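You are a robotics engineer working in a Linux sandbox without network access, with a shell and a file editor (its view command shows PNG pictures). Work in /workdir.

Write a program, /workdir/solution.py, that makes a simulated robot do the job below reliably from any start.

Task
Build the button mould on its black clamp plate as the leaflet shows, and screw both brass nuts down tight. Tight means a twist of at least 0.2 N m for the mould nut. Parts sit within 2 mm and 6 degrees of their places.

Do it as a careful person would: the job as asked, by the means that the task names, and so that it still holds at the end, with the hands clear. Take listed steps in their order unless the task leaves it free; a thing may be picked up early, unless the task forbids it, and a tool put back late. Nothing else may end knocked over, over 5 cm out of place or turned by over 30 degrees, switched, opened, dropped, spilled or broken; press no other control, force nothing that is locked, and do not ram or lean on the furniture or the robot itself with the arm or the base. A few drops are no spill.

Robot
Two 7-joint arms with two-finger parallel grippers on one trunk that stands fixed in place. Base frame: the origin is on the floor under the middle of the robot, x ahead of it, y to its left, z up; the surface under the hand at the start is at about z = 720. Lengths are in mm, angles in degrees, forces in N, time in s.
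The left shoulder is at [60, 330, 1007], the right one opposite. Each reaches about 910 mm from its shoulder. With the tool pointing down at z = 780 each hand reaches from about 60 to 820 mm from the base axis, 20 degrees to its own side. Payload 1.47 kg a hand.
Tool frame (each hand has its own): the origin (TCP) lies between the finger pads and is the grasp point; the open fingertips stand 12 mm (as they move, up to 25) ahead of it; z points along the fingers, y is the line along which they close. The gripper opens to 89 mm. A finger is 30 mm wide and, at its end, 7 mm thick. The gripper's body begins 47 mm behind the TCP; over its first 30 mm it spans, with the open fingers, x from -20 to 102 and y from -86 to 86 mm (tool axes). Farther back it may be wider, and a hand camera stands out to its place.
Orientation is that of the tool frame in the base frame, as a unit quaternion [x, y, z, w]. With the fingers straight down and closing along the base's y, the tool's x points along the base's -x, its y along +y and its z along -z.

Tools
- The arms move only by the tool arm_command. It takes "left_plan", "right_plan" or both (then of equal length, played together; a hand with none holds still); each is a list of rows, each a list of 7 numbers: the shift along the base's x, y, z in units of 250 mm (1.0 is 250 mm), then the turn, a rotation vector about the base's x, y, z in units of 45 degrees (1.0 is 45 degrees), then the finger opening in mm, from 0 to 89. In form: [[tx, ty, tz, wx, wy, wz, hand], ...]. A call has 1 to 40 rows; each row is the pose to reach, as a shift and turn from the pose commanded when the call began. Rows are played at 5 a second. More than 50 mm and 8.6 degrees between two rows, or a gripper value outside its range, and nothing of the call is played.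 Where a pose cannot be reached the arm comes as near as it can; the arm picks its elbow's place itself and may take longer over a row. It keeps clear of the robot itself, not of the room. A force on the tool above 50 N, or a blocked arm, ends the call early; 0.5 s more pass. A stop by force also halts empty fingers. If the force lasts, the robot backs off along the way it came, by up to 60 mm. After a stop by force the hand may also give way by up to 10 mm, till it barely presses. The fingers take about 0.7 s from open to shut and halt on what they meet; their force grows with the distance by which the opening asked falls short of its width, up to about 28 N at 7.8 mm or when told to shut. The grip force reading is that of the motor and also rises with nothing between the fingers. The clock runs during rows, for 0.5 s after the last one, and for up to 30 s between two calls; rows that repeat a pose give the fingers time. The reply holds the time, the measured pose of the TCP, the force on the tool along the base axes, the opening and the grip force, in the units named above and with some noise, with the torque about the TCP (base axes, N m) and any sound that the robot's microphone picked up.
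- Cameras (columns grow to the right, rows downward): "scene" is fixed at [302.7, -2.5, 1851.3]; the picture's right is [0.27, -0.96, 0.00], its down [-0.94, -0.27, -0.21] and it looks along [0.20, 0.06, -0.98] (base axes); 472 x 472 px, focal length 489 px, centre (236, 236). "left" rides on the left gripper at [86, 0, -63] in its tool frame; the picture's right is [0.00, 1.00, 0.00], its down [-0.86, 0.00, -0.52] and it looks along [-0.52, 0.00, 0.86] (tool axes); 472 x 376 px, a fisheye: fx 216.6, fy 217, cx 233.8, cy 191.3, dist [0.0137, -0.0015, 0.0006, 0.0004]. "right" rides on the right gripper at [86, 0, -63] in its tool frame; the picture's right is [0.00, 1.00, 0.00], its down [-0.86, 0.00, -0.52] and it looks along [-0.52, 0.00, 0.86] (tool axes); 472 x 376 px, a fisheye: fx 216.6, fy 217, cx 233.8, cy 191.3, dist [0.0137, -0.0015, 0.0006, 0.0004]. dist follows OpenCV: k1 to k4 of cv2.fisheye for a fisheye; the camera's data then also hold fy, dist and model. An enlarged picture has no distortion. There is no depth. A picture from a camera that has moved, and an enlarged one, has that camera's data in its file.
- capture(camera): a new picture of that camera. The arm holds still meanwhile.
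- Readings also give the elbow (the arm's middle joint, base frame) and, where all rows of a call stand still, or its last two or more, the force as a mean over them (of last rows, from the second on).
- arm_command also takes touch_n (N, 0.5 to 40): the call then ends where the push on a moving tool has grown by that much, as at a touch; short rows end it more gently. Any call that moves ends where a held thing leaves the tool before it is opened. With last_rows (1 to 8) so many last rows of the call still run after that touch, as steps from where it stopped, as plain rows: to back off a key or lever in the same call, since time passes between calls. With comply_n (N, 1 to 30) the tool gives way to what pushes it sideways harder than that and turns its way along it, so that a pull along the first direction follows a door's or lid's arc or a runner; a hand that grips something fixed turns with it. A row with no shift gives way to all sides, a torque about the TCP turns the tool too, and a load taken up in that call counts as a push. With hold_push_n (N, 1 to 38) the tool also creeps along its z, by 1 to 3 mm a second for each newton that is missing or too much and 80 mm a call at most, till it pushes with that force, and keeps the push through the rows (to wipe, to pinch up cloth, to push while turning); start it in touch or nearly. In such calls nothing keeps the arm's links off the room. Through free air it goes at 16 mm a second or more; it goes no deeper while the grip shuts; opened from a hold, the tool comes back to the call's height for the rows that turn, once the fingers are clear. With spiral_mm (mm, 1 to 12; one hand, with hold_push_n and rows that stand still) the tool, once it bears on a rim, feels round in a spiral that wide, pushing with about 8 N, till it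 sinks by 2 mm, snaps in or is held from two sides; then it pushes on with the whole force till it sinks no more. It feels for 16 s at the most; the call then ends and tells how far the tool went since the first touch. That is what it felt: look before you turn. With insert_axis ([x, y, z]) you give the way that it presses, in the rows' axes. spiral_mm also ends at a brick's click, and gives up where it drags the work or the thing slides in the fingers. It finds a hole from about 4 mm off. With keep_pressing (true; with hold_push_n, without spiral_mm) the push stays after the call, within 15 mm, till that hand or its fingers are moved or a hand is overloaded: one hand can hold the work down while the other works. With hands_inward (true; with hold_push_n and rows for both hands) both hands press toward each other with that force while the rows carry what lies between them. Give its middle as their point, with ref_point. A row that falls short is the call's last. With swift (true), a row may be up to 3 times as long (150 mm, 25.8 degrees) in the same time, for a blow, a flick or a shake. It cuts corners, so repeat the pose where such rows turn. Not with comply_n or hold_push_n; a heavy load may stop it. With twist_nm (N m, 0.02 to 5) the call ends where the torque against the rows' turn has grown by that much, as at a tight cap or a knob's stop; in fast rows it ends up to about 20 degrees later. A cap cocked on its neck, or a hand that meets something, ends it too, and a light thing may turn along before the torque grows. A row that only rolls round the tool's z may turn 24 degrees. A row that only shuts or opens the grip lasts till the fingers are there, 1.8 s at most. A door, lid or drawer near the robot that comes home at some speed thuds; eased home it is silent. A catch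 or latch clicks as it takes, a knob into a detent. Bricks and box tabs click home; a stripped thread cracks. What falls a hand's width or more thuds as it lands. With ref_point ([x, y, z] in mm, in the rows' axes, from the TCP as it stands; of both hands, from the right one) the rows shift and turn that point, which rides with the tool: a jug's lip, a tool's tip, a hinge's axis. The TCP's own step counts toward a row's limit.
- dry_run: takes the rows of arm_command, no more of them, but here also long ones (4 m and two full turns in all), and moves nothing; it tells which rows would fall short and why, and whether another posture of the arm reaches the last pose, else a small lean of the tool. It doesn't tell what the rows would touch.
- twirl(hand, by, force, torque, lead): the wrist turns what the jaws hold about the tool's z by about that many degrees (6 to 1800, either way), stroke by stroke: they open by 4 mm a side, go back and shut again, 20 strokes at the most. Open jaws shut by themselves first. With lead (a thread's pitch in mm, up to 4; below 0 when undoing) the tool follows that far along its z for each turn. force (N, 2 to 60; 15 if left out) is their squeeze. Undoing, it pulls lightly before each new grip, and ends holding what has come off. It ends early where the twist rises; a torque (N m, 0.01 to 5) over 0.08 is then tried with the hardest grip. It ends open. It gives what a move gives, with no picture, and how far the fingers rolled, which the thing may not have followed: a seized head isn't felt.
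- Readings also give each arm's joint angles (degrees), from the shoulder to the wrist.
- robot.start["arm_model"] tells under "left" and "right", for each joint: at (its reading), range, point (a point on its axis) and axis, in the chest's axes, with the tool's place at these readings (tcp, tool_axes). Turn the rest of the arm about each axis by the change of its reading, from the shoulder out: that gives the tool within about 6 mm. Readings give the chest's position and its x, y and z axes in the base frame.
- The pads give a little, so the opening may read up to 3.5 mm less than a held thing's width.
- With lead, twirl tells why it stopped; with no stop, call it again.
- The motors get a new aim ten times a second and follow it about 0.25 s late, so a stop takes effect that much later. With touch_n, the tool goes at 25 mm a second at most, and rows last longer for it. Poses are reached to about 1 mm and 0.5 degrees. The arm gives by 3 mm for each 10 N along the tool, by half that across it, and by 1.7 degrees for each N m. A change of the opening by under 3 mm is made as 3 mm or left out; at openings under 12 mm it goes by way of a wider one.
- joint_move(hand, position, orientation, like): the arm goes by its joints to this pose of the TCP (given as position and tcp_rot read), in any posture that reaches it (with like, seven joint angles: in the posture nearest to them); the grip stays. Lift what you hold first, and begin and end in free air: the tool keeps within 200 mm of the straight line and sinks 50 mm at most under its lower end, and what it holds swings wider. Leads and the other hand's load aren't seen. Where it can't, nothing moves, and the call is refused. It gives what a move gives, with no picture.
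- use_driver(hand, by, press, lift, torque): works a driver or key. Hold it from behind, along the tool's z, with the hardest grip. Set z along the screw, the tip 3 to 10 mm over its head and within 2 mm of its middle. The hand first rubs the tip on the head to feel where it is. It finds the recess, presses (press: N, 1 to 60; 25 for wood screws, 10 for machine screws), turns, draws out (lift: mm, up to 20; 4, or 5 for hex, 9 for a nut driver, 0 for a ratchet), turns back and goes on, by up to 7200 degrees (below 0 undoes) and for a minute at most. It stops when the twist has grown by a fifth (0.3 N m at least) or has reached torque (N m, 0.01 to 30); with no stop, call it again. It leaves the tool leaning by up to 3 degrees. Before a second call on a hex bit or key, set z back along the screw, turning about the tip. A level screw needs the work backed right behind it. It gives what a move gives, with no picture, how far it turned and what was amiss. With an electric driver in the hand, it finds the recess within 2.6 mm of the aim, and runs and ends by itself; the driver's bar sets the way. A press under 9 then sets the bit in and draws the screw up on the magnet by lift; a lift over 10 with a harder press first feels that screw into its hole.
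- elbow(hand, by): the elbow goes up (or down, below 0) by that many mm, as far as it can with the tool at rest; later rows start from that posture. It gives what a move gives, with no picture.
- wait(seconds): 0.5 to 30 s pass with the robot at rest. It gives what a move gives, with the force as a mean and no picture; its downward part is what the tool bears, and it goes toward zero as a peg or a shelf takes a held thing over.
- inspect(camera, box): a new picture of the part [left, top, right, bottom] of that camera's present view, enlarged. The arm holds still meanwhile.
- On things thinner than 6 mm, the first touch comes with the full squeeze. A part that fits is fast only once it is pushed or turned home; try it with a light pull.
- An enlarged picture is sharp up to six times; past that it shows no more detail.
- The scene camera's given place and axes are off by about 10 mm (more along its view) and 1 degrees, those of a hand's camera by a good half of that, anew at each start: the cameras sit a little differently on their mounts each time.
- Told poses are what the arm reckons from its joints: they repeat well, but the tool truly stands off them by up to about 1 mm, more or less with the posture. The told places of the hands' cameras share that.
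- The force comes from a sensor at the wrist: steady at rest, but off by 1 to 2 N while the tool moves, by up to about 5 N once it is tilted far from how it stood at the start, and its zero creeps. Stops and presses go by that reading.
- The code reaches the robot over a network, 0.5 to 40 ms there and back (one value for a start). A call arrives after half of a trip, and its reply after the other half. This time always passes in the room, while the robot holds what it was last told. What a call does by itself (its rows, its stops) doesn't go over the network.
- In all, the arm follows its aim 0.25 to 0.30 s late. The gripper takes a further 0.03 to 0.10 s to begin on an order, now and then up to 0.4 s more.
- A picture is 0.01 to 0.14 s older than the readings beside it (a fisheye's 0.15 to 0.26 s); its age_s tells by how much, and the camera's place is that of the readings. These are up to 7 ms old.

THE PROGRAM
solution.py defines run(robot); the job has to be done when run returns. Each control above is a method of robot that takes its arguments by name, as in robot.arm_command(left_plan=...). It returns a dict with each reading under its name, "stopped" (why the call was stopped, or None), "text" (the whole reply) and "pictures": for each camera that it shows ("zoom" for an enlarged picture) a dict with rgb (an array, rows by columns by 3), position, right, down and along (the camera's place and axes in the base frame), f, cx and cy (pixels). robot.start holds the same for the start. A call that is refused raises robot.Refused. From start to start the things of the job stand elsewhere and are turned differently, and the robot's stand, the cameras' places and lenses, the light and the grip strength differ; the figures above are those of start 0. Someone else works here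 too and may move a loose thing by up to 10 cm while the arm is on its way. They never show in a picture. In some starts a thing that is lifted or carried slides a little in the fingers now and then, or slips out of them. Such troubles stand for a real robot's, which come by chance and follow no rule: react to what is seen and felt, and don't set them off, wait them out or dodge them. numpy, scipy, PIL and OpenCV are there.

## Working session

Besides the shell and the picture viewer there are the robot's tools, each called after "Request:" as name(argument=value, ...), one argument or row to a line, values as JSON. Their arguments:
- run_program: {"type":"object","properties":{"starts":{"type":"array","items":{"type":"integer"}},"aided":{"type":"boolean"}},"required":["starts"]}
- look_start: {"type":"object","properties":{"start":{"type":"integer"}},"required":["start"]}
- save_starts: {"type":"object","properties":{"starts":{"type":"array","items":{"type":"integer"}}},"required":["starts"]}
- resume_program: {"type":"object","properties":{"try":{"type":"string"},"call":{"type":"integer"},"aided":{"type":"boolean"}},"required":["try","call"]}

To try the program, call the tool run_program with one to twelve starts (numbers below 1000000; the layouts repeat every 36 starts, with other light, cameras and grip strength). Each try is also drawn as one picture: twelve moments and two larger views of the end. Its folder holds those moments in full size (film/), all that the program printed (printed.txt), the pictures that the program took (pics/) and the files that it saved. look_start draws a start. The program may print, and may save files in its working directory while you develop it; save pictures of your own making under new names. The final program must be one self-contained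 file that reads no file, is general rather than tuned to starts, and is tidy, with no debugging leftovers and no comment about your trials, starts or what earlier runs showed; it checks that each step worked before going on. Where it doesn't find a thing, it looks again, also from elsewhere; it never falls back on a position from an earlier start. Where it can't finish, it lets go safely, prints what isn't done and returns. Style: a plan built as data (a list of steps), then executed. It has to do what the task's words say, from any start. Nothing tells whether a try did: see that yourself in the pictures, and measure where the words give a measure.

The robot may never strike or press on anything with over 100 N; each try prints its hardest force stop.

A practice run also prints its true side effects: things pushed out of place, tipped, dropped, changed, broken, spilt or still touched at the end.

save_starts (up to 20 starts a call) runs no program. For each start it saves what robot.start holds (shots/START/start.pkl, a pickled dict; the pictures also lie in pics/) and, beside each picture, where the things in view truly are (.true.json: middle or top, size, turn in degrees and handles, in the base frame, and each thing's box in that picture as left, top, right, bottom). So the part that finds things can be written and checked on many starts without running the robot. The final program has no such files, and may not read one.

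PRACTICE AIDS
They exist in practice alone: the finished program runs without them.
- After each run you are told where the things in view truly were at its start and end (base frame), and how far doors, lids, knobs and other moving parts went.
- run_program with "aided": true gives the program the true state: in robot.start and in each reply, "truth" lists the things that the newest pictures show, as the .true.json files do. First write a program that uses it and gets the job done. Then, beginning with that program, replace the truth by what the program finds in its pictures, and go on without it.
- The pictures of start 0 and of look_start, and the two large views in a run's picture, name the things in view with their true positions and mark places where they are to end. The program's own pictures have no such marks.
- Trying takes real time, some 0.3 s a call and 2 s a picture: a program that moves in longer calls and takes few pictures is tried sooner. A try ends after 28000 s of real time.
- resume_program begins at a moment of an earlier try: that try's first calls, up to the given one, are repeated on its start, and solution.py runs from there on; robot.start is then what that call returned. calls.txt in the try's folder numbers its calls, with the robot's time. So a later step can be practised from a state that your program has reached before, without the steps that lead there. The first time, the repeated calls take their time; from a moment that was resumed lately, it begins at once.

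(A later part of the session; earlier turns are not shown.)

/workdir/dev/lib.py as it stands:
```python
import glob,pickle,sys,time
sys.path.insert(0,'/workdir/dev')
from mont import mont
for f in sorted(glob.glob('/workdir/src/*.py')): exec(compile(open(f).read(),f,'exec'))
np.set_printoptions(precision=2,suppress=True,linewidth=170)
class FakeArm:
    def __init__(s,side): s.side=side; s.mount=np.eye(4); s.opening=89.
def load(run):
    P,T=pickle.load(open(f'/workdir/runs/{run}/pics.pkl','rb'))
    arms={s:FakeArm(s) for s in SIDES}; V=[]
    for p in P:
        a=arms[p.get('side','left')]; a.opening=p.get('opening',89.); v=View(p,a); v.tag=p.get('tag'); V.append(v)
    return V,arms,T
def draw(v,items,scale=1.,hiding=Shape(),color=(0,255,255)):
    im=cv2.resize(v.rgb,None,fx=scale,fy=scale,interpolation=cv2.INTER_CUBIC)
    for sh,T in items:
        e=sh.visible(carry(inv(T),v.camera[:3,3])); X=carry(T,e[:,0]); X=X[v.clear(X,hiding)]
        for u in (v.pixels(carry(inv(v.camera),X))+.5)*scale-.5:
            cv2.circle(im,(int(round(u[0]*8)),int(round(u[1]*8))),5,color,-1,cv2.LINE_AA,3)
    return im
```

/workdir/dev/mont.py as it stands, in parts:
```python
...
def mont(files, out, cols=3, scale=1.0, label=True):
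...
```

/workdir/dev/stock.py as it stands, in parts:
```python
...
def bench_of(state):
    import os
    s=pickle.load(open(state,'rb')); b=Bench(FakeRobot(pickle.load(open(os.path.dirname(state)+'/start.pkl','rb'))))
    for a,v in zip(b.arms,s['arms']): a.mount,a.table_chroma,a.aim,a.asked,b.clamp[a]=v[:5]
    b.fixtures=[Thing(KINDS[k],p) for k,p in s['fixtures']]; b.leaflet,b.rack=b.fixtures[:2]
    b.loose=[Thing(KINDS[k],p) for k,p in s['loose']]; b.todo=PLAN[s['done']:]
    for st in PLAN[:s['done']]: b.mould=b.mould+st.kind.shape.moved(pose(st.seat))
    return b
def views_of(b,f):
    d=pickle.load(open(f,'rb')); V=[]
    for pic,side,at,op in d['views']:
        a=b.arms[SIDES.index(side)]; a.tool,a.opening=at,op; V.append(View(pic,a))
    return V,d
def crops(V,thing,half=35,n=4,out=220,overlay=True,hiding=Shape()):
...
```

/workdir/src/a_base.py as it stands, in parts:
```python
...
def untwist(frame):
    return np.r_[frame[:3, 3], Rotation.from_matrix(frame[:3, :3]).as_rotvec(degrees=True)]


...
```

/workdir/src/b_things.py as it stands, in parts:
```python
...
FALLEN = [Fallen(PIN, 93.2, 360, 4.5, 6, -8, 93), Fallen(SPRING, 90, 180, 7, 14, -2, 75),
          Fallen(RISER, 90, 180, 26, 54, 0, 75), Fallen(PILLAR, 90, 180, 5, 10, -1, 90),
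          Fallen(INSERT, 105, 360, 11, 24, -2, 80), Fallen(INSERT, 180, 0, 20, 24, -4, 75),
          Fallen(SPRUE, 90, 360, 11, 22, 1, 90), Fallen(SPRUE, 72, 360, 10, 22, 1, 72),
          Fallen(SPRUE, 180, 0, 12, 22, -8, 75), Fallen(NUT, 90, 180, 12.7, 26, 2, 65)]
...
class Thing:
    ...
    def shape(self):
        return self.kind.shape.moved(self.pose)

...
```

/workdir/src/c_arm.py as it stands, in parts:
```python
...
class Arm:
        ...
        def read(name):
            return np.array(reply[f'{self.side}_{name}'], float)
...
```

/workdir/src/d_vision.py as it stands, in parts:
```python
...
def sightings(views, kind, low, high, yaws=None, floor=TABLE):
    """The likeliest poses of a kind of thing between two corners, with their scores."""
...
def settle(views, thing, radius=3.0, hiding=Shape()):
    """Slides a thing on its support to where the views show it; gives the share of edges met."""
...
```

```bash
cd /workdir; cut -c1-420 runs/020_start2/log.txt
```

```text
[388 1021]   rated [('cavity plate', 0.6, 0.93, 612, -313, 720, 163), ('locating ring', 0.82, 0.75, 607, -184, 720, 0)]
[388 1021]   rated [('mould nut', 0.65, 0.78, 498, 59, 720, 0), ('fallen core insert', 0.68, 0.56, 777, -231, 720, 0), ('fallen guide pillar', 0.41, 0.67, 556, 202, 720, 135), ('fallen sprue bush', 0.41, 0.57, 527, -103, 720, 105), ('guide pillar', 0.83, 0.56, 658, -96, 734, 0), ('mould nut', 0.61, 0.64, 620, 69, 824, 0), ('guide pillar', 0.93, 0.5, 592, -96, 734, 0)]
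[388 1021] stock 6 of 6 gone [] new [('cavity plate', 612, -313, 163), ('locating ring', 607, -184, 0), ('mould nut', 498, 59, 0), ('fallen core insert', 777, -231, 0), ('fallen guide pillar', 556, 202, 135), ('fallen sprue bush', 527, -103, 105)]
[388 1021] lift fallen core insert 1.1090210096770678
[388 1021] right [ 777.47 -231.05  720.     -0.     -0.   -105.  ] [385.     0.   732.97  29.36 -70.88  38.26] -103 -1
[390 1055]   overhead [0.96 0.02 0.  ] 0.93
[393 1062]   hover [0.15 0.1  0.  ] 0.94
[395 1067]   shut 23.2 [ 0.4   0.03  0.06 -0.07 -0.01 -0.  ] [-0.5 -0.2 -0.1] [ 0.02 -0.05 -0.02]
[396 1067]   in hand [ 0.22 -0.04 -0.  ] 0.83 free [-0.92 -0.01 -0.26 -0.    0.36 -0.  ] 0.85 23.2
[400 1080]   in hand [ 0.53 -0.1   0.  ] 0.73 free [-1.24 -0.02 -0.08  0.02  2.67 -0.  ] 0.86 23.2
[402 1083]     set down [ 0.28 -0.48  0.25] [0.  0.8 0.2]
[409 1090]   rated [('fallen core insert', 0.27, 0.61, 379, -8, 720, 45), ('fallen core insert', 0.59, 0.57, 491, 54, 734, 0), ('fallen core insert', 0.45, 0.39, 376, -7, 720, 0), ('core insert', 0.31, 0.43, 376, -7, 720, 0), ('core insert', 0.23, 0.3, 492, 54, 734, 0)]
[409 1090] stock 6 of 6 gone ['core insert'] new [('fallen core insert', 491, 54, 0)]
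[410 1090] [('core insert', [610.0, 17.0, 790.0], 16.0, 0), ('core insert', [378.0, -8.0, 731.0], -29.0, 107)]
[410 1090] lift fallen guide pillar 0.0036323670360683003
[410 1090] left [556.35 201.91 720.     0.     0.   -45.29] [415.   -30.   738.   -35.18 -84.92 -35.18] -25 1
[413 1098]   overhead [ 1.29 -0.61 -0.31] 0.84
[416 1105]   hover [-0.77 -0.29 -0.38] 0.94
[418 1109]   shut 10.0 [ 0.5  -0.21  0.16 -0.22 -0.27  0.09] [-0.1  0.4  0.8] [-0.08 -0.05  0.03]
[419 1109]   in hand [ 0.17  0.15 -0.23] 0.98 free [-0.23  0.09 -0.21 -0.01  0.09 -0.05] 1.0 10.0
[423 1120]   in hand [-0.03 -0.1  -0.22] 0.96 free [-0.64 -0.01 -0.5   0.   -0.5  -0.1 ] 0.96 10.0
[425 1123]     set down [ 0.36 -0.21  5.34] [0.7 0.8 1.6]
[433 1133] stock 6 of 6 gone [] new []
[434 1133] [('guide pillar', [627.0, -49.0, 792.0], 25.0, 0), ('guide pillar', [412.0, -27.0, 738.0], 148.0, 180)]
[434 1133] lift fallen sprue bush 12.288719800768545
[434 1133] right [ 527.08 -102.99  720.      0.      0.    105.94] [ 430.   -105.    734.24   18.83  -70.26   25.91] 66 -2
[436 1137]   overhead [ 0.34 -0.1   2.33] 0.78
[439 1144]   hover [-1.18 -0.01  0.4 ] 0.94
[441 1149]   shut 21.6 [-0.06 -0.31  0.13 -0.05  0.01 -0.29] [ 0.1 -0.1 -0.3] [-0.04  0.02 -0.02]
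[442 1149]   in hand [0.76 0.31 0.33] 0.94 free [ 0.17  0.2  -0.21 -0.05  0.08  0.57] 0.94 21.6
[443 1151]     !stopped arm_command stopped in row 3 (right hand): the held thing left the tool; the commanded pose is now the measured one
[443 1151] TROUBLE the right hand did not get there (stopped in row 3 (right hand): the held thing left the tool; the commanded pose is now the measured one)
[445 1153] [('sprue bush', [541.0, -94.0, 731.0], 20.0, 90)]
[445 1153] CHOICE inf inf 1.4
[445 1153] SHIFT guide pillar left [411.68 -26.52 -45.  ] lean 0 to [475. -60. -45.]
[446 1159]     MISS [ 0.64 -1.58 -4.9  -0.45  0.07 -0.05] [-0.4 -0.1 -0.3]
[449 1164]   overhead [ 0.63  0.74 -0.  ] 1.0
[452 1171]   hover [-0.3  -0.34 -0.  ] 0.99
[454 1174]   shut 10.0 [ 0.31 -0.12 -0.29  0.    0.    0.03] [0.  0.8 1. ] [-0.12  0.01  0.01]
[455 1174]   in hand [-0.3   0.09 -0.  ] 1.0 free [-0.22  0.05 -0.47 -0.02 -1.1  -0.  ] 1.0 10.0
[459 1184]   in hand [-0.05  0.   -0.  ] 1.0 free [-0.17  0.01 -0.6   0.   -0.98 -0.  ] 1.0 10.0
[461 1186]     set down [ 0.51 -0.16  0.15] [0.2 0.2 0.8]
[463 1190] CHOICE inf inf 1.4
[463 1190] SHIFT guide pillar left [475.59 -60.19 -45.  ] lean 0 to [475. -60. -45.]
[465 1193]   overhead [ 0.15 -0.12 -0.  ] 1.0
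[468 1199]   hover [ 0.   -0.22 -0.  ] 1.0
[470 1203]   shut 10.0 [-0.   -0.34  0.11 -0.26 -0.02  0.03] [0.  0.5 0.6] [-0.05 -0.01  0.01]
[471 1203]   in hand [-0.23  0.2   0.  ] 1.0 free [-0.13  0.11 -0.39 -0.06 -0.96 -0.  ] 1.0 10.0
[475 1212]   in hand [-0.06 -0.01  0.  ] 1.0 free [-0.16  0.01 -0.56 -0.   -0.93 -0.  ] 1.0 10.0
[477 1215]     set down [-0.31  0.   -0.1 ] [0.2 0.5 0.8]
[479 1218] CHOICE inf inf 1.4
[479 1218] SHIFT guide pillar left [474.85 -59.86 -45.  ] lean 0 to [475. -60. -45.]
[481 1222]   overhead [ 0.61 -0.09  0.  ] 1.0
[484 1228]   hover [-0.3 -0.2  0. ] 1.0
[486 1232]   shut 10.0 [-0.18 -0.37 -0.19  0.11 -0.04  0.03] [-0.3  0.5  0.9] [-0.08  0.    0.01]
[487 1232]   in hand [-0.07  0.36  0.  ] 1.0 free [ 0.09  0.18 -0.33 -0.09 -0.88  0.  ] 1.0 10.0
[491 1241]   in hand [ 1.21 -0.09  0.  ] 1.0 free [ 0.1  -0.01 -1.62  0.01 -0.85  0.  ] 1.0 10.0
[493 1244]     set down [ 0.25 -0.29  1.55] [0.  0.3 0.7]
[495 1247] CHOICE inf inf 1.4
[495 1247] SHIFT guide pillar left [475.3  -60.41 -45.  ] lean 0 to [475. -60. -45.]
[497 1250]   overhead [-1.08  0.26  0.  ] 1.0
[500 1257]   hover [-0.5  -0.02  0.  ] 1.0
[502 1260]   shut 9.6 [-0.12 -0.05 -0.59  0.    0.   -0.08] [-0.2  0.4  0.6] [-0.06 -0.03  0.01]
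[503 1260]   in hand [ 0.03 -0.1   0.  ] 1.0 free [-0.24 -0.02 -0.8   0.01 -1.08  0.  ] 1.0 9.6
[507 1269]   in hand [-0.01  0.    0.  ] 1.0 free [-0.14  0.02 -0.64 -0.01 -1.    0.  ] 1.0 9.6
[509 1272]     set down [ 0.44 -0.07  0.25] [0.2 0.4 0.9]
[511 1275] CHOICE inf inf 1.4
[511 1275] SHIFT guide pillar left [475.44 -60.07 -45.  ] lean 0 to [475. -60. -45.]
[513 1279]   overhead [-0.01  0.11 -0.  ] 1.0
[516 1286]   hover [-0.2  -0.05 -0.  ] 1.0
[518 1289]   shut 10.0 [ 0.2  -0.31 -0.29  0.11 -0.04  0.03] [-0.1  0.4  0.9] [-0.05  0.01  0.01]
[519 1289]   in hand [-0.25  0.29  0.  ] 1.0 free [ 0.01  0.16 -0.25 -0.08 -0.96  0.  ] 1.0 10.0
[523 1298]   in hand [-0.06  0.02 -0.  ] 1.0 free [-0.12  0.02 -0.56  0.   -0.99  0.  ] 1.0 10.0
[525 1301]     set down [ 0.1  -0.51  0.  ] [0.2 0.5 1. ]
[527 1304] CHOICE inf inf 1.4
[527 1304] SHIFT guide pillar left [475.1  -60.51 -45.  ] lean 0 to [475. -60. -45.]
[529 1307]   overhead [ 0.26 -0.2   0.  ] 1.0
[532 1314]   hover [-0.27  0.11  0.  ] 1.0
[534 1317]   shut 10.0 [-0.13  0.05 -0.49 -0.18 -0.42  0.03] [0.1 0.2 0.8] [-0.07  0.02  0.01]
[535 1317]   in hand [-0.11 -0.23 -0.  ] 1.0 free [-0.22 -0.1  -0.58  0.07 -0.98 -0.  ] 1.0 10.0
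[539 1326]   in hand [0.01 0.02 0.  ] 1.0 free [-0.12  0.02 -0.63  0.   -1.01  0.  ] 1.0 10.0
[541 1329]     set down [ 0.29 -0.42  0.14] [0.2 0.2 0.8]
[543 1332] TROUBLE no hand can get at the guide pillar
[549 1339]   rated [('fallen sprue bush', 0.44, 0.51, 539, -97, 720, 112), ('sprue bush', 0.87, 0.46, 497, 46, 734, 0), ('fallen core insert', 0.26, 0.57, 378, -7, 720, 45), ('fallen sprue bush', 0.82, 0.43, 498, 52, 734, 0), ('core insert', 0.39, 0.39, 376, -7, 720, 0), ('fallen core insert', 0.3, 0.62, 497, 50, 734, 0), ('fallen sprue bush', 0.29, 0.43, 539, -95, 720, 105)]
[549 1339] stock 6 of 6 gone ['fallen core insert'] new [('fallen sprue bush', 539, -97, 112), ('fallen core insert', 497, 50, 0)]
[549 1339] CHOICE inf inf 1.4
[549 1339] SHIFT guide pillar right [475.1  -59.87  30.  ] lean 0 to [430.  15.  45.]
[551 1356]   overhead [ 0.64 -0.22  0.  ] 1.0
[554 1362]   hover [-0.53 -0.21  0.  ] 0.99
[556 1366]   shut 10.0 [-0.13 -0.18 -0.09  0.25 -0.05  0.09] [-0.4 -0.5 -0.2] [ 0.03 -0.04  0.01]
[557 1366]   in hand [-0.16  0.35 -0.  ] 1.0 free [-0.02  0.11 -0.29 -0.07 -0.78 -0.  ] 1.0 10.0
[561 1375]   in hand [-0.02  0.08  0.  ] 1.0 free [-0.1   0.04 -0.61 -0.02 -1.07  0.  ] 1.0 10.0
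[563 1378]     set down [ 0.56 -0.2   0.16] [ 0.1 -0.7  0. ]
[565 1381] CHOICE inf inf 1.4
[565 1381] SHIFT guide pillar right [430.58  14.82  45.01] lean 0 to [430.  15.  45.]
[567 1385]   overhead [ 0.57 -0.04  0.  ] 1.0
[570 1391]   hover [-0.68 -0.02  0.  ] 1.0
[572 1395]   shut 10.0 [-0.24  0.19 -0.19  0.04 -0.11 -0.01] [-0.2 -0.4  0. ] [0.06 0.   0.01]
[573 1395]   in hand [ 0.01 -0.01  0.  ] 0.95 free [-0.17 -0.01 -0.67  0.01 -1.03  0.  ] 0.95 10.0
[577 1404]   in hand [ 0.01 -0.02 -0.  ] 0.95 free [-0.16 -0.01 -0.66  0.01 -1.03 -0.  ] 0.95 10.0
[579 1407]     set down [-0.01  0.    0.34] [ 0.  -0.5 -0.2]
[581 1410] CHOICE inf inf 1.4
[581 1410] SHIFT guide pillar right [430.11  14.95  45.01] lean 0 to [430.  15.  45.]
[583 1414]   overhead [-0.09 -0.23 -0.  ] 1.0
[586 1420]   hover [-0.35  0.18 -0.  ] 1.0
[588 1424]   shut 10.0 [ 0.39  0.41  0.41 -0.04  0.11 -0.01] [-0.1 -0.4 -0.1] [ 0.06 -0.03  0.01]
[589 1424]   in hand [ 0.11 -0.41 -0.  ] 0.95 free [-0.1  -0.17 -0.58  0.1  -0.71 -0.  ] 0.95 10.0
[593 1433]   in hand [ 0.   -0.09  0.  ] 0.95 free [-0.14 -0.02 -0.68  0.02 -1.1  -0.  ] 0.95 10.0
[595 1436]     set down [ 0.29 -0.06  0.17] [ 0.1 -0.5 -0.1]
[597 1439] CHOICE inf inf 1.4
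[597 1439] SHIFT guide pillar right [430.29  14.94  45.01] lean 0 to [430.  15.  45.]
[599 1442]   overhead [0.34 0.47 0.  ] 1.0
[602 1449]   hover [-0.19 -0.06  0.  ] 1.0
[604 1453]   shut 10.0 [ 0.12  0.31 -0.19  0.11  0.04 -0.01] [-0.1 -0.5 -0.2] [ 0.07  0.01 -0.01]
[605 1453]   in hand [-0.62 -0.17  0.  ] 1.0 free [-0.29 -0.09 -0.19  0.06 -1.06  0.  ] 1.0 10.0
[609 1462]   in hand [-0.11 -0.07  0.  ] 0.95 free [-0.17 -0.06 -0.53  0.05 -0.97  0.  ] 0.95 10.0
[611 1465]     set down [ 0.41  0.21 -0.2 ] [ 0.2 -0.8  0.2]
[613 1468] CHOICE inf inf 1.4
[613 1468] SHIFT guide pillar right [430.41  15.21  45.01] lean 0 to [430.  15.  45.]
[615 1472]   overhead [0.46 0.34 0.  ] 1.0
[618 1478]   hover [0.14 0.02 0.  ] 0.97
[620 1482]   shut 10.0 [ 0.24  0.37  0.01  0.26 -0.02 -0.16] [ 0.  -0.7 -0.3] [0.08 0.01 0.  ]
[621 1482]   in hand [-0.42 -0.3  -0.  ] 0.95 free [-0.16 -0.12 -0.15  0.09 -0.8  -0.  ] 0.95 10.0
[625 1491]   in hand [-0.09 -0.07  0.  ] 1.0 free [-0.16 -0.01 -0.54  0.02 -0.96  0.  ] 1.0 10.0
[627 1494]     set down [-0.06  0.03 -0.37] [ 0.2 -0.4  0.1]
[629 1497] CHOICE inf inf 1.4
[629 1497] SHIFT guide pillar right [429.94  15.03  45.01] lean 0 to [430.  15.  45.]
[631 1500]   overhead [ 1.27  0.65 -0.  ] 1.0
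[634 1507]   hover [-0.33 -0.21 -0.  ] 1.0
[636 1510]   shut 10.0 [ 0.36  0.09  0.11  0.    0.   -0.01] [ 0.1 -0.6  0.1] [0.08 0.04 0.  ]
[637 1510]   in hand [-0.12  0.06  0.  ] 0.95 free [-0.18  0.02 -0.6  -0.01 -1.12  0.  ] 0.95 10.0
[641 1519]   in hand [-0.    0.02  0.  ] 1.0 free [-0.16  0.   -0.68 -0.   -1.07  0.  ] 1.0 10.0
[643 1522]     set down [ 0.24 -0.92  0.36] [ 0.4 -0.3  0.1]
[645 1525] TROUBLE no hand can get at the guide pillar
[651 1533]   rated [('mould nut', 0.57, 0.85, 498, 58, 720, 0), ('fallen core insert', 0.5, 0.59, 497, 57, 720, 0), ('sprue bush', 0.52, 0.51, 493, 55, 720, 0), ('fallen core insert', 0.25, 0.53, 380, -9, 720, 39), ('core insert', 0.29, 0.43, 374, -6, 720, 0), ('fallen sprue bush', 0.42, 0.36, 498, 58, 720, 0), ('fallen sprue bush', 0.37, 0.35, 542, -96, 720, 114)]
[651 1533] stock 4 of 6 gone ['mould nut', 'fallen sprue bush', 'fallen core insert'] new [('mould nut', 498, 58, 0)]
[692 1564]   rated [('fallen sprue bush', 0.34, 0.46, 540, -94, 720, 105), ('fallen core insert', 0.31, 0.35, 377, -7, 720, 0), ('core insert', 0.21, 0.41, 375, -8, 720, 0), ('fallen sprue bush', 0.31, 0.39, 650, 89, 734, 0), ('fallen sprue bush', 0.24, 0.4, 614, 55, 824, 0), ('sprue bush', 0.31, 0.35, 621, -24, 788, 0), ('fallen sprue bush', 0.27, 0.27, 650, -78, 734, 81)]
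[692 1564] stock 4 of 6 gone [] new []
[692 1564] CHOICE inf inf 1.4
[692 1564] SHIFT guide pillar left [431.14  14.73 -44.99] lean 0 to [460. -15. -45.]
[695 1599]   overhead [-0.04 -0.65  0.  ] 1.0
[698 1606]   hover [ 0.01 -0.27 -0.  ] 1.0
[700 1609]   shut 10.0 [-0.26 -0.59 -0.39  0.04  0.11 -0.21] [0.1 0.5 0.7] [-0.08  0.02  0.02]
[701 1609]   in hand [-0.37  0.56 -0.  ] 1.0 free [ 0.06  0.21  0.07 -0.12 -0.63 -0.  ] 1.0 10.0
[705 1618]   in hand [-0.06  0.04 -0.  ] 1.0 free [-0.14  0.02 -0.56 -0.01 -0.94 -0.  ] 1.0 10.0
[707 1621]     set down [-0.03  0.03 -0.31] [0.3 0.2 0.9]
[709 1624] CHOICE inf inf 1.4
[709 1624] SHIFT guide pillar left [459.97 -14.97 -44.99] lean 0 to [460. -15. -45.]
[711 1628]   overhead [0.68 0.   0.  ] 1.0
[714 1635]   hover [-0.19 -0.14  0.  ] 1.0
[716 1638]   shut 10.0 [ 0.34 -0.07 -0.69  0.    0.    0.15] [0.1 0.4 0.5] [-0.08  0.01  0.02]
[717 1638]   in hand [-0.45  0.06  0.  ] 1.0 free [-0.2   0.03 -0.31 -0.   -1.09  0.  ] 1.0 10.0
[721 1647]   in hand [-0.06 -0.02 -0.  ] 1.0 free [-0.18 -0.   -0.61  0.01 -0.98 -0.  ] 1.0 10.0
[723 1650]     set down [-0.06 -0.59 -0.11] [0.2 0.3 1.1]
[725 1654] CHOICE inf inf 1.4
[725 1654] SHIFT guide pillar left [459.94 -15.59 -44.99] lean 0 to [460. -15. -45.]
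[727 1657]   overhead [0.42 0.27 0.  ] 1.0
[730 1663]   hover [-0.27 -0.15  0.  ] 1.0
[732 1667]   shut 10.0 [-0.03  0.43 -0.39 -0.06  0.15  0.04] [0.1 0.5 0.6] [-0.07  0.    0.01]
[733 1667]   in hand [-0.09 -0.54 -0.  ] 1.0 free [-0.24 -0.23 -0.55  0.14 -0.85 -0.  ] 1.0 10.0
[737 1676]   in hand [-0.05 -0.09 -0.  ] 1.0 free [-0.14 -0.03 -0.61  0.03 -1.02 -0.  ] 1.0 10.0
[739 1679]     set down [ 0.07 -0.35 -0.07] [0.3 0.5 0.6]
[741 1682] CHOICE inf inf 1.4
[741 1682] SHIFT guide pillar left [460.07 -15.35 -44.99] lean 0 to [460. -15. -45.]
[743 1686]   overhead [0.15 0.7  0.  ] 1.0
[746 1692]   hover [-0.23 -0.31  0.  ] 1.0
[748 1696]   shut 10.0 [ 0.42  0.12  0.11  0.06 -0.15  0.04] [0.3 0.4 0.7] [-0.06  0.04  0.02]
[749 1696]   in hand [ 0.16 -0.19 -0.  ] 1.0 free [-0.22 -0.11 -0.8   0.07 -0.91 -0.  ] 1.0 10.0
[753 1705]   in hand [ 1.  -0.1  0. ] 1.0 free [-0.02 -0.03 -1.51  0.02 -0.9   0.  ] 1.0 10.0
[755 1708]     set down [0.17 0.29 1.21] [0.2 0.4 0.7]
[757 1711] CHOICE inf inf 1.4
[757 1711] SHIFT guide pillar left [460.17 -14.71 -44.99] lean 0 to [460. -15. -45.]
[759 1714]   overhead [-0.94  0.4  -0.  ] 1.0
[762 1721]   hover [-0.05 -0.17 -0.  ] 1.0
[764 1724]   shut 10.0 [ 0.22 -0.01 -0.19 -0.11  0.04 -0.06] [0.2 0.7 0.8] [-0.13  0.04  0.02]
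[765 1724]   in hand [-0.22 -0.12 -0.  ] 1.0 free [-0.24 -0.05 -0.57  0.04 -1.1  -0.  ] 1.0 10.0
[769 1733]   in hand [-0.04 -0.01 -0.  ] 1.0 free [-0.14  0.01 -0.62  0.01 -1.05 -0.  ] 1.0 10.0
[771 1736]     set down [ 0.08 -0.57  0.23] [0.2 0.4 1. ]
[773 1739] CHOICE inf inf 1.4
[773 1739] SHIFT guide pillar left [460.11 -15.48 -44.99] lean 0 to [460. -15. -45.]
[775 1743]   overhead [0.16 0.3  0.  ] 1.0
[778 1750]   hover [-0.52 -0.16  0.  ] 1.0
[780 1754]   shut 10.0 [ 0.22  0.02 -0.29 -0.47  0.07 -0.06] [0.2 0.4 0.7] [-0.08  0.05  0.02]
[781 1754]   in hand [ 0.18 -0.25  0.  ] 1.0 free [-0.19 -0.12 -0.83  0.07 -0.93 -0.  ] 1.0 10.0
[785 1762]   in hand [ 0.01 -0.05  0.  ] 1.0 free [-0.18 -0.01 -0.71  0.01 -1.04  0.  ] 1.0 10.0
[787 1765]     set down [0.14 0.06 0.16] [0.3 0.5 0.6]
[789 1768] TROUBLE no hand can get at the guide pillar
[795 1775]   rated [('sprue bush', 0.94, 0.5, 495, 51, 734, 0), ('fallen core insert', 0.58, 0.61, 496, 53, 734, 0), ('fallen core insert', 0.25, 0.59, 378, -7, 720, 45), ('fallen sprue bush', 0.41, 0.36, 540, -97, 720, 106), ('fallen sprue bush', 0.82, 0.34, 498, 56, 734, 0), ('core insert', 0.34, 0.34, 374, -7, 720, 0), ('fallen sprue bush', 0.22, 0.41, 538, -95, 720, 109)]
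< truncated lines 189-312 >
...1113 2331]     set down [-0.04 -0.02  0.43] [0.2 0.  0.8]
[1115 2334] CHOICE inf inf 1.4
[1115 2334] SHIFT guide pillar right [505.14 -29.97  30.03] lean 0 to [505. -30.  30.]
[1117 2338]   overhead [ 0.78  0.52 -0.  ] 1.0
[1120 2344]   hover [-0.65 -0.13 -0.  ] 0.94
[1122 2348]   shut 9.6 [-0.11  0.09  0.21 -0.14  0.08  0.01] [ 0.1 -0.3  0.5] [ 0.    0.01 -0.01]
[1123 2348]   in hand [-0.21 -0.22  0.  ] 1.0 free [-0.25 -0.1  -0.58  0.06 -1.08  0.  ] 1.0 9.6
[1127 2357]   in hand [-0.03  0.01  0.  ] 1.0 free [-0.17  0.02 -0.67 -0.01 -1.04  0.  ] 1.0 9.6
[1129 2360]     set down [-0.29  0.17  0.42] [ 0.1 -0.2  0.8]
[1131 2363] CHOICE inf inf 1.4
[1131 2363] SHIFT guide pillar right [504.78 -29.71  30.03] lean 0 to [505. -30.  30.]
[1133 2366]   overhead [0.68 0.28 0.  ] 1.0
[1136 2373]   hover [-1.06 -0.31  0.  ] 0.97
[1138 2377]   shut 9.6 [ 0.69 -0.33  0.01  0.03 -0.11  0.01] [0.1 0.2 0.7] [-0.03  0.   -0.02]
[1139 2377]   in hand [-0.14  0.36  0.  ] 1.0 free [ 0.02  0.17 -0.23 -0.11 -0.74  0.  ] 1.0 9.6
[1143 2386]   in hand [-0.07  0.    0.  ] 1.0 free [-0.2   0.04 -0.64 -0.03 -1.03 -0.  ] 1.0 9.6
[1145 2388]     set down [0.12 0.21 0.52] [ 0.  -0.2  0.7]
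[1147 2392] CHOICE inf inf 1.4
[1147 2392] SHIFT guide pillar right [505.12 -29.79  30.03] lean 0 to [505. -30.  30.]
[1149 2395]   overhead [ 0.71 -0.03 -0.  ] 1.0
[1152 2402]   hover [-0.72 -0.06 -0.  ] 0.96
[1154 2405]   shut 9.6 [-0.34  0.06 -0.19  0.08  0.14  0.01] [0.3 0.  0.7] [-0.02  0.05 -0.01]
[1155 2405]   in hand [-0.29  0.14 -0.  ] 1.0 free [-0.21  0.06 -0.5  -0.04 -1.14  0.  ] 1.0 9.6
[1159 2414]   in hand [-0.08 -0.01  0.  ] 1.0 free [-0.2  -0.01 -0.67  0.   -1.07  0.  ] 1.0 9.6
[1161 2417]     set down [ 0.36 -0.3   0.46] [ 0.2 -0.3  0.7]
[1163 2420] CHOICE inf inf 1.4
[1163 2420] SHIFT guide pillar right [505.36 -30.3   30.03] lean 0 to [505. -30.  30.]
[1165 2424]   overhead [ 0.35 -0.02  0.  ] 1.0
[1168 2430]   hover [-0.59 -0.12  0.  ] 0.97
[1170 2434]   shut 9.6 [ 0.03  0.08 -0.09  0.28 -0.16  0.01] [0.  0.  0.8] [-0.02 -0.01 -0.01]
[1171 2434]   in hand [-0.69 -0.04  0.  ] 1.0 free [-0.37 -0.   -0.27  0.   -1.18  0.  ] 1.0 9.6
[1175 2443]   in hand [-0.1  -0.03 -0.  ] 1.0 free [-0.2   0.02 -0.57 -0.01 -0.93 -0.  ] 1.0 9.6
[1177 2446]     set down [0.32 0.02 0.19] [0.2 0.  0.7]
[1179 2449] TROUBLE no hand can get at the guide pillar
[1184 2451]   rated [('fallen core insert', 0.52, 0.64, 498, 53, 734, 0), ('fallen core insert', 0.51, 0.64, 602, 55, 824, 0), ('fallen core insert', 0.27, 0.56, 377, -6, 720, 44), ('sprue bush', 0.79, 0.43, 499, 49, 734, 0), ('sprue bush', 0.27, 0.64, 596, 50, 824, 0), ('fallen sprue bush', 0.41, 0.35, 539, -96, 720, 111), ('sprue bush', 0.48, 0.46, 599, -18, 788, 0)]
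[1184 2451] stock 6 of 6 gone [] new [('fallen core insert', 498, 53, 0), ('sprue bush', 599, -18, 0)]
[1184 2451] CHOICE inf inf 1.4
[1184 2451] SHIFT guide pillar left [504.57 -29.03 -44.97] lean 0 to [430.  15. -45.]
[1187 2476]   overhead [0.92 0.78 0.  ] 1.0
[1190 2482]   hover [-0.35 -0.57  0.  ] 1.0
[1192 2486]   shut 10.0 [-0.14  0.16  0.21  0.21 -0.09 -0.05] [-0.1  0.6  0.4] [-0.1  -0.01  0.01]
[1193 2486]   in hand [-0.05 -0.27  0.  ] 1.0 free [-0.29 -0.12 -0.72  0.07 -1.    0.  ] 1.0 10.0
[1197 2495]   in hand [ 0.78  0.04 -0.  ] 1.0 free [-0.08  0.01 -1.31 -0.01 -0.86 -0.  ] 1.0 10.0
[1199 2498]     set down [-0.02 -0.28  1.07] [0.1 0.9 0.4]
[1201 2501] CHOICE inf inf 1.4
[1201 2501] SHIFT guide pillar left [429.98  14.72 -44.97] lean 0 to [430.  15. -45.]
[1203 2505]   overhead [-0.93  0.22  0.  ] 1.0
[1206 2511]   hover [ 0.1  -0.08  0.  ] 1.0
[1208 2515]   shut 10.0 [ 0.36  0.07  0.21  0.11 -0.04  0.2 ] [-0.3  0.9  0.7] [-0.13 -0.05  0.01]
[1209 2515]   in hand [-0.24 -0.04  0.  ] 1.0 free [-0.23 -0.01 -0.49  0.02 -1.03  0.  ] 1.0 10.0
[1213 2524]   in hand [-0.06 -0.03 -0.  ] 1.0 free [-0.18 -0.01 -0.58  0.02 -0.96  0.  ] 1.0 10.0
[1215 2527]     set down [ 0.29  0.   -0.15] [0.2 0.8 0.7]
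[1217 2530] CHOICE inf inf 1.4
[1217 2530] SHIFT guide pillar left [430.29  15.   -44.97] lean 0 to [430.  15. -45.]
[1219 2534]   overhead [0.52 0.01 0.  ] 1.0
[1222 2541]   hover [-0.42 -0.25  0.  ] 1.0
[1224 2545]   shut 10.0 [-0.3   0.39 -0.09 -0.12  0.3   0.2 ] [0.2 1.1 0.5] [-0.16  0.02  0.02]
[1225 2545]   in hand [ 0.07 -0.58  0.  ] 1.0 free [-0.21 -0.22 -0.71  0.14 -0.84  0.  ] 1.0 10.0
[1229 2553]   in hand [-0.    0.04  0.  ] 1.0 free [-0.13  0.01 -0.67  0.01 -1.07  0.  ] 1.0 10.0
[1231 2556]     set down [ 0.18 -0.31  0.4 ] [0.2 1.  0.3]
[1233 2559] CHOICE inf inf 1.4
[1233 2559] SHIFT guide pillar left [430.18  14.69 -44.97] lean 0 to [430.  15. -45.]
[1235 2563]   overhead [-0.1   0.39  0.  ] 1.0
[1238 2570]   hover [-0.31 -0.31  0.  ] 1.0
[1240 2573]   shut 10.0 [-0.07 -0.15  0.21 -0.11  0.04  0.05] [0.  0.8 0.3] [-0.12  0.01  0.02]
[1241 2573]   in hand [ 0.09 -0.05 -0.  ] 1.0 free [-0.12 -0.01 -0.69  0.02 -0.96 -0.  ] 1.0 10.0
[1245 2582]   in hand [ 0.01  0.01 -0.  ] 1.0 free [-0.11  0.02 -0.61  0.   -0.99 -0.  ] 1.0 10.0
[1247 2585]     set down [ 0.08 -0.75 -0.05] [0.1 0.9 0.3]
[1249 2588] CHOICE inf inf 1.4
[1249 2588] SHIFT guide pillar left [430.08  14.25 -44.97] lean 0 to [430.  15. -45.]
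[1251 2592]   overhead [0.02 0.44 0.  ] 1.0
[1254 2598]   hover [-0.21 -0.02  0.  ] 1.0
[1256 2602]   shut 10.0 [ 0.45 -0.05  0.01 -0.17  0.19  0.05] [0.  0.9 0.1] [-0.13 -0.01  0.02]
[1257 2602]   in hand [ 0.11 -0.03 -0.  ] 1.0 free [-0.15 -0.01 -0.76  0.01 -0.99 -0.  ] 1.0 10.0
[1261 2611]   in hand [ 0.05 -0.01 -0.  ] 1.0 free [-0.14  0.01 -0.71  0.   -1.   -0.  ] 1.0 10.0
[1263 2614]     set down [-0.2  -0.12  0.1 ] [0.  0.8 0.5]
[1265 2617] CHOICE inf inf 1.4
[1265 2617] SHIFT guide pillar left [429.8   14.88 -44.97] lean 0 to [430.  15. -45.]
[1267 2621]   overhead [-0.51  0.09  0.  ] 1.0
[1270 2628]   hover [ 0.09 -0.29  0.  ] 1.0
[1272 2631]   shut 10.0 [-0.16 -0.21 -0.49  0.15  0.06  0.05] [-0.1  1.1  0.3] [-0.18 -0.01  0.02]
[1273 2631]   in hand [-0.07  0.28 -0.  ] 1.0 free [-0.01  0.13 -0.39 -0.07 -0.83 -0.  ] 1.0 10.0
[1277 2640]   in hand [-0.03 -0.03 -0.  ] 1.0 free [-0.1  -0.   -0.55  0.02 -0.93 -0.  ] 1.0 10.0
[1279 2643]     set down [ 0.34 -0.59 -0.45] [0.2 1.2 0.3]
[1281 2646] TROUBLE no hand can get at the guide pillar
[1286 2649]   rated [('mould nut', 0.58, 0.0, 498, 57, 720, 0)]
[1286 2649] stock 5 of 6 gone ['mould nut'] new []
[1327 2672]   rated [('mould nut', 0.7, 0.77, 498, 58, 720, 0), ('mould nut', 0.63, 0.7, 620, 68, 824, 0), ('sprue bush', 0.4, 0.53, 658, 95, 734, 0), ('fallen sprue bush', 0.35, 0.36, 541, -93, 720, 109), ('fallen sprue bush', 0.39, 0.47, 652, 92, 734, 0), ('fallen core insert', 0.25, 0.33, 378, -8, 720, 0), ('fallen sprue bush', 0.38, 0.35, 652, -91, 734, 0)]
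[1327 2672] stock 5 of 6 gone ['fallen core insert', 'sprue bush'] new [('mould nut', 498, 58, 0), ('sprue bush', 658, 95, 0)]
[1327 2672] CHOICE inf inf 1.4
[1327 2672] SHIFT guide pillar left [430.73  14.6  -14.87] lean 0 to [505. -30. -45.]
[1331 2710]   overhead [ 0.2  -0.22 -0.  ] 1.0
[1334 2717]   hover [-0.19 -0.46 -0.  ] 1.0
[1336 2721]   shut 10.0 [-0.1   0.27 -0.39 -0.01 -0.11 -0.28] [0.3 1.1 0.1] [-0.17  0.04  0.02]
[1337 2721]   in hand [-0.56 -0.44 -0.  ] 0.96 free [-0.24 -0.17 -0.05  0.11 -0.66 -0.  ] 1.0 10.0
[1341 2730]   in hand [ 0.42 -0.14  0.  ] 0.47 free [ 0.13 -0.08 -0.43  0.05  0.25  0.  ] 0.45 9.6
[1343 2732]     set down [ 0.21 -0.05  6.99] [0.1 0.7 0.6]
[1345 2736] CHOICE inf inf 1.4
[1345 2736] SHIFT guide pillar left [505.2  -30.07 -44.69] lean 0 to [505. -30. -45.]
[1347 2740]   overhead [-1.05 -0.16  0.  ] 1.0
[1350 2746]   hover [-0.26 -0.    0.  ] 1.0
[1352 2750]   shut 9.6 [ 0.19  0.14 -1.09  0.    0.    0.23] [0.2 1.  0.4] [-0.18  0.02  0.02]
[1353 2750]   in hand [-0.22 -0.27 -0.  ] 1.0 free [-0.32 -0.13 -0.59  0.08 -1.03 -0.  ] 1.0 9.6
[1357 2759]   in hand [-0.05 -0.05  0.  ] 1.0 free [-0.15 -0.01 -0.59  0.01 -0.96  0.  ] 1.0 9.6
[1359 2762]     set down [ 0.33  0.21 -0.07] [0.4 0.9 0.7]
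[1361 2765] CHOICE inf inf 1.4
[1361 2765] SHIFT guide pillar left [505.33 -29.79 -45.16] lean 0 to [505. -30. -45.]
[1363 2769]   overhead [0.31 0.68 0.  ] 1.0
[1366 2776]   hover [-0.03 -0.36  0.  ] 1.0
[1368 2779]   shut 9.6 [-0.16 -0.08  0.01  0.09  0.21 -0.13] [0.4 1.1 0.6] [-0.17  0.04  0.02]
[1369 2779]   in hand [-0.23  0.07  0.  ] 1.0 free [-0.22  0.04 -0.5  -0.03 -1.03  0.  ] 1.0 9.6
[1373 2788]   in hand [-0.03 -0.    0.  ] 1.0 free [-0.19  0.01 -0.63 -0.   -0.95 -0.  ] 1.0 9.6
[1375 2791]     set down [-0.58  0.16  0.01] [0.3 0.9 0.5]
[1377 2794] CHOICE inf inf 1.4
[1377 2794] SHIFT guide pillar left [504.24 -29.77 -44.69] lean 0 to [505. -30. -45.]
[1379 2799]   overhead [0.56 0.21 0.  ] 1.0
[1382 2805]   hover [-0.37 -0.19  0.  ] 1.0
[1384 2809]   shut 9.6 [-0.07 -0.07 -0.09  0.    0.   -0.13] [0.3 1.  0.1] [-0.13  0.03  0.02]
[1385 2809]   in hand [-0.18 -0.   -0.  ] 1.0 free [-0.26  0.01 -0.58 -0.01 -1.03 -0.  ] 1.0 9.6
[1389 2818]   in hand [-0.02  0.03  0.  ] 1.0 free [-0.19  0.02 -0.67 -0.01 -1.    0.  ] 1.0 9.6
[1391 2821]     set down [ 0.49 -0.36  0.18] [0.6 1.1 0.8]
[1393 2824] CHOICE inf inf 1.4
[1393 2824] SHIFT guide pillar left [505.28 -30.37 -44.79] lean 0 to [505. -30. -45.]
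[1395 2828]   overhead [ 0.23 -0.02  0.  ] 1.0
[1398 2835]   hover [-0.07  0.01  0.  ] 1.0
[1400 2839]   shut 9.6 [-0.06 -0.07  0.01 -0.11  0.04 -0.02] [0.4 1.1 0. ] [-0.17  0.05  0.02]
[1401 2839]   in hand [-0.32 -0.01 -0.  ] 1.0 free [-0.29  0.01 -0.49 -0.01 -1.09 -0.  ] 1.0 9.6
[1405 2847]   in hand [-0.06  0.    0.  ] 1.0 free [-0.2   0.01 -0.61 -0.01 -0.96  0.  ] 1.0 9.6
[1407 2850]     set down [-0.26 -0.05 -0.07] [0.4 1.  0.8]
[1409 2854] CHOICE inf inf 1.4
[1409 2854] SHIFT guide pillar left [504.82 -30.08 -44.79] lean 0 to [505. -30. -45.]
[1411 2857]   overhead [ 0.29 -0.03 -0.  ] 1.0
[1414 2864]   hover [-0.48 -0.18 -0.  ] 1.0
[1416 2868]   shut 9.6 [-0.1  -0.19  0.11  0.45  0.19 -0.13] [0.2 1.  0. ] [-0.14  0.03  0.02]
[1417 2868]   in hand [-0.03  0.26  0.  ] 1.0 free [-0.01  0.12 -0.45 -0.07 -0.87  0.  ] 1.0 9.6
[1421 2876]   in hand [-0.03 -0.01 -0.  ] 1.0 free [-0.21  0.01 -0.68 -0.   -1.01 -0.  ] 1.0 9.6
[1423 2879]     set down [-0.18 -0.24  0.33] [0.1 1.  0.4]
[1425 2882] TROUBLE no hand can get at the guide pillar
[1431 2889]   rated [('fallen core insert', 0.55, 0.64, 499, 52, 734, 0), ('fallen core insert', 0.53, 0.64, 602, 55, 824, 0), ('fallen core insert', 0.25, 0.55, 378, -7, 720, 44), ('core insert', 0.28, 0.34, 375, -8, 720, 0), ('core insert', 0.21, 0.36, 603, 56, 824, 0), ('fallen core insert', 0.25, 0.23, 379, -7, 720, 0), ('fallen core insert', 0.25, 0.21, 384, -10, 720, 0)]
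[1431 2889] stock 6 of 6 gone [] new [('fallen core insert', 499, 52, 0)]
[1431 2889] CHOICE inf inf 1.4
[1431 2889] SHIFT guide pillar right [504.6  -30.2   60.06] lean 0 to [460. -15.  15.]
[1433 2899]   overhead [ 0.26 -0.3   0.  ] 1.0
[1436 2906]   hover [-0.48  0.    0.  ] 0.99
[1438 2910]   shut 10.0 [-0.27 -0.14  0.11  0.04  0.16  0.15] [ 0.6 -0.5  0.9] [ 0.03  0.09 -0.02]
[1439 2910]   in hand [-0.05  0.35 -0.  ] 1.0 free [-0.08  0.12 -0.46 -0.07 -0.92 -0.  ] 1.0 10.0
[1443 2920]   in hand [-0.02 -0.1  -0.  ] 1.0 free [-0.16 -0.03 -0.62  0.02 -1.04 -0.  ] 0.95 10.0
[1445 2922]     set down [0.17 0.11 0.24] [ 0.7 -0.5  1.2]
[1447 2926] CHOICE inf inf 1.4
[1447 2926] SHIFT guide pillar right [460.13 -14.85  15.21] lean 0 to [460. -15.  15.]
[1449 2930]   overhead [0.31 0.07 0.  ] 1.0
[1452 2936]   hover [-0.67 -0.24  0.  ] 0.99
[1454 2940]   shut 10.0 [ 0.   -0.53 -0.09  0.    0.    0.15] [ 0.6 -0.5  2.1] [ 0.03  0.06 -0.02]
[1455 2940]   in hand [0.32 0.46 0.  ] 0.95 free [ 0.33  0.19 -0.14 -0.1  -0.14  0.  ] 0.96 10.0
[1459 2949]   in hand [-0.04 -0.11 -0.  ] 0.41 free [ 0.51 -0.01 -2.23  0.01 -0.18 -0.  ] 1.0 10.0
[1459 2949]   SLID?
[1461 2952]     set down [ 0.15  0.06 -4.9 ] [ 0.4 -0.2  0.6]
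[1463 2955] CHOICE inf inf 1.4
[1463 2955] SHIFT guide pillar right [460.3  -14.9   14.86] lean 0 to [460. -15.  15.]
[1465 2959]   overhead [-0.57  0.34  0.  ] 1.0
[1468 2965]   hover [-0.67 -0.27  0.  ] 1.0
[1470 2969]   shut 9.6 [ 0.24  0.32  0.41  0.01 -0.11 -0.07] [ 0.6 -0.4  0.9] [ 0.02  0.08 -0.01]
[1471 2969]   in hand [ 0.42 -0.47 -0.  ] 1.0 free [-0.07 -0.13 -0.93  0.08 -0.85 -0.  ] 1.0 9.6
[1475 2978]   in hand [ 0.08 -0.06 -0.  ] 0.95 free [-0.13  0.01 -0.69 -0.   -1.03  0.  ] 0.95 9.6
[1477 2981]     set down [-0.11  0.54  0.53] [ 0.5 -0.4  1.1]
[1479 2984] CHOICE inf inf 1.4
[1479 2984] SHIFT guide pillar right [459.99 -14.44  15.33] lean 0 to [460. -15.  15.]
[1481 2988]   overhead [-0.27  0.92  0.  ] 1.0
[1484 2995]   hover [-0.34 -0.35  0.  ] 1.0
[1486 2999]   shut 9.6 [-0.54 -0.1  -0.29 -0.02  0.11 -0.07] [ 0.4 -0.5  0.8] [ 0.05  0.07 -0.01]
[1487 2999]   in hand [-0.3   0.14  0.  ] 0.95 free [-0.17  0.05 -0.36 -0.03 -1.03 -0.  ] 0.95 9.6
[1491 3008]   in hand [ 0.01  0.   -0.  ] 1.0 free [-0.12  0.01 -0.55 -0.01 -0.93  0.  ] 1.0 9.6
[1493 3010]     set down [0.17 0.45 0.16] [ 0.8 -0.5  0.9]
[1495 3014] CHOICE inf inf 1.4
[1495 3014] SHIFT guide pillar right [460.26 -14.54  14.86] lean 0 to [460. -15.  15.]
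[1497 3018]   overhead [-0.16  0.09 -0.  ] 1.0
[1500 3024]   hover [-0.06 -0.36 -0.  ] 0.99
[1502 3028]   shut 9.6 [-0.37  0.15 -0.19 -0.1  -0.13 -0.07] [ 0.4 -0.4  0.9] [ 0.    0.07 -0.03]
[1503 3028]   in hand [-0.3 -0.3 -0. ] 1.0 free [-0.29 -0.1  -0.54  0.06 -1.19 -0.  ] 0.95 9.6
[1507 3037]   in hand [-0.05 -0.02  0.  ] 0.95 free [-0.15  0.   -0.54 -0.   -0.96 -0.  ] 0.95 9.6
[1509 3040]     set down [-0.11  0.25 -0.08] [ 0.5 -0.4  0.7]
[1511 3043] CHOICE inf inf 1.4
[1511 3043] SHIFT guide pillar right [459.89 -14.75  14.86] lean 0 to [460. -15.  15.]
[1513 3048]   overhead [ 0.59  0.76 -0.  ] 1.0
[1516 3054]   hover [-0.29 -0.3  -0.  ] 0.99
[1518 3058]   shut 9.6 [ 0.07 -0.12 -0.09 -0.01  0.11 -0.07] [ 0.4 -0.6  0.7] [ 0.03  0.06 -0.02]
[1519 3058]   in hand [0.09 0.14 0.  ] 0.95 free [-0.06  0.06 -0.59 -0.04 -0.87  0.  ] 0.95 9.6
[1523 3067]   in hand [-0.28 -0.24  0.  ] 0.45 free [-0.37 -0.09  0.84  0.05 -0.53  0.  ] 0.5 9.6
[1525 3069]     set down [ 0.32 -0.25  5.24] [ 0.3 -0.5  1. ]
[1527 3072] TROUBLE no hand can get at the guide pillar
[1527 3072] Traceback (most recent call last):
  File "solution.py", line 1483, in run
    if CFG.get('exp'): exec(open(CFG['exp']).read(), globals()); exp(Spy(robot))
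                                                                 ~~~^^^^^^^^^^^^
  File "<string>", line 15, in exp
  File "solution.py", line 1382, in build
    raise Trouble(f'the {step.kind.name} could not be fitted')
<run_path>.Trouble: the guide pillar could not be fitted

[1527 3072] end real 1746 cpu 416
```

```bash
cd /workdir; ls runs/020_start2/ | grep stock | tr '\n' ' '; cat > /tmp/t.py <<'E'
exec(open('/workdir/dev/stock.py').read())
b=bench_of('/workdir/runs/014_start2/state_10.pkl'); b.loose=[]
ims=[]
for f in ('0549','0692'):
  V,d=views_of(b,f'/workdir/runs/020_start2/stock_{f}.pkl')
  for k,xy in ((FALLEN[4],(378,-8)),(FALLEN[6],(541,-94))):
    xy=np.array(xy); S=sightings(V,k,xy-25,xy+25); print(k.name,[(round(s,2),untwist(t.pose)[[0,1,5]]) for s,t in S[:3]])
    t=S[0][1]; print(settle(V,t),untwist(t.pose)); ims+=crops(V,t,n=2,half=25,out=300)
for f in ('0413_over','0416_hover','0436_over','0442_hand'):
    im=cv2.imread(f'/workdir/runs/020_start2/ov/{f}.jpg')[...,::-1]; h=im.shape[0]; c=(h//2,im.shape[1]//2); r=int(h*(.3 if 'over.' in f+'.' and 'hover' not in f else .5))
    ims.append(cv2.resize(im[c[0]-r:c[0]+r,c[1]-r:c[1]+r],(300,300),interpolation=cv2.INTER_AREA))
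mont(ims,'/tmp/m.png',4)
E
python /tmp/t.py
```

```text
stock_0388.pkl stock_0409.pkl stock_0433.pkl stock_0549.pkl stock_0651.pkl stock_0692.pkl stock_0795.pkl stock_0837.pkl stock_0939.pkl stock_1040.pkl stock_1083.pkl stock_1184.pkl stock_1286.pkl stock_1327.pkl stock_1431.pkl fallen core insert [(0.27, array([378.  ,  -8.  ,  33.23])), (0.17, array([373.  ,   0.  ,  33.23]))]
0.48057251278666885 [378.6   -7.61 720.     0.     0.    41.96]
fallen sprue bush [(0.29, array([541. , -95. , 106.2])), (0.13, array([ 565.  ,  -96.  , -152.66])), (0.13, array([ 544. , -107. ,  -76.8]))]
0.4268481241612696 [539.16 -95.39 720.     0.     0.   105.05]
fallen core insert [(0.2, array([378.  ,  -6.  ,  53.17]))]
0.6413778463821751 [377.79  -6.56 720.     0.     0.    46.11]
fallen sprue bush [(0.19, array([540.  , -94.  , 111.26])), (0.14, array([565.  , -70.  , -91.97])), (0.11, array([565.  , -79.  ,  96.09]))]
0.5562775693960101 [541.26 -94.28 720.     0.     0.   111.48]
```

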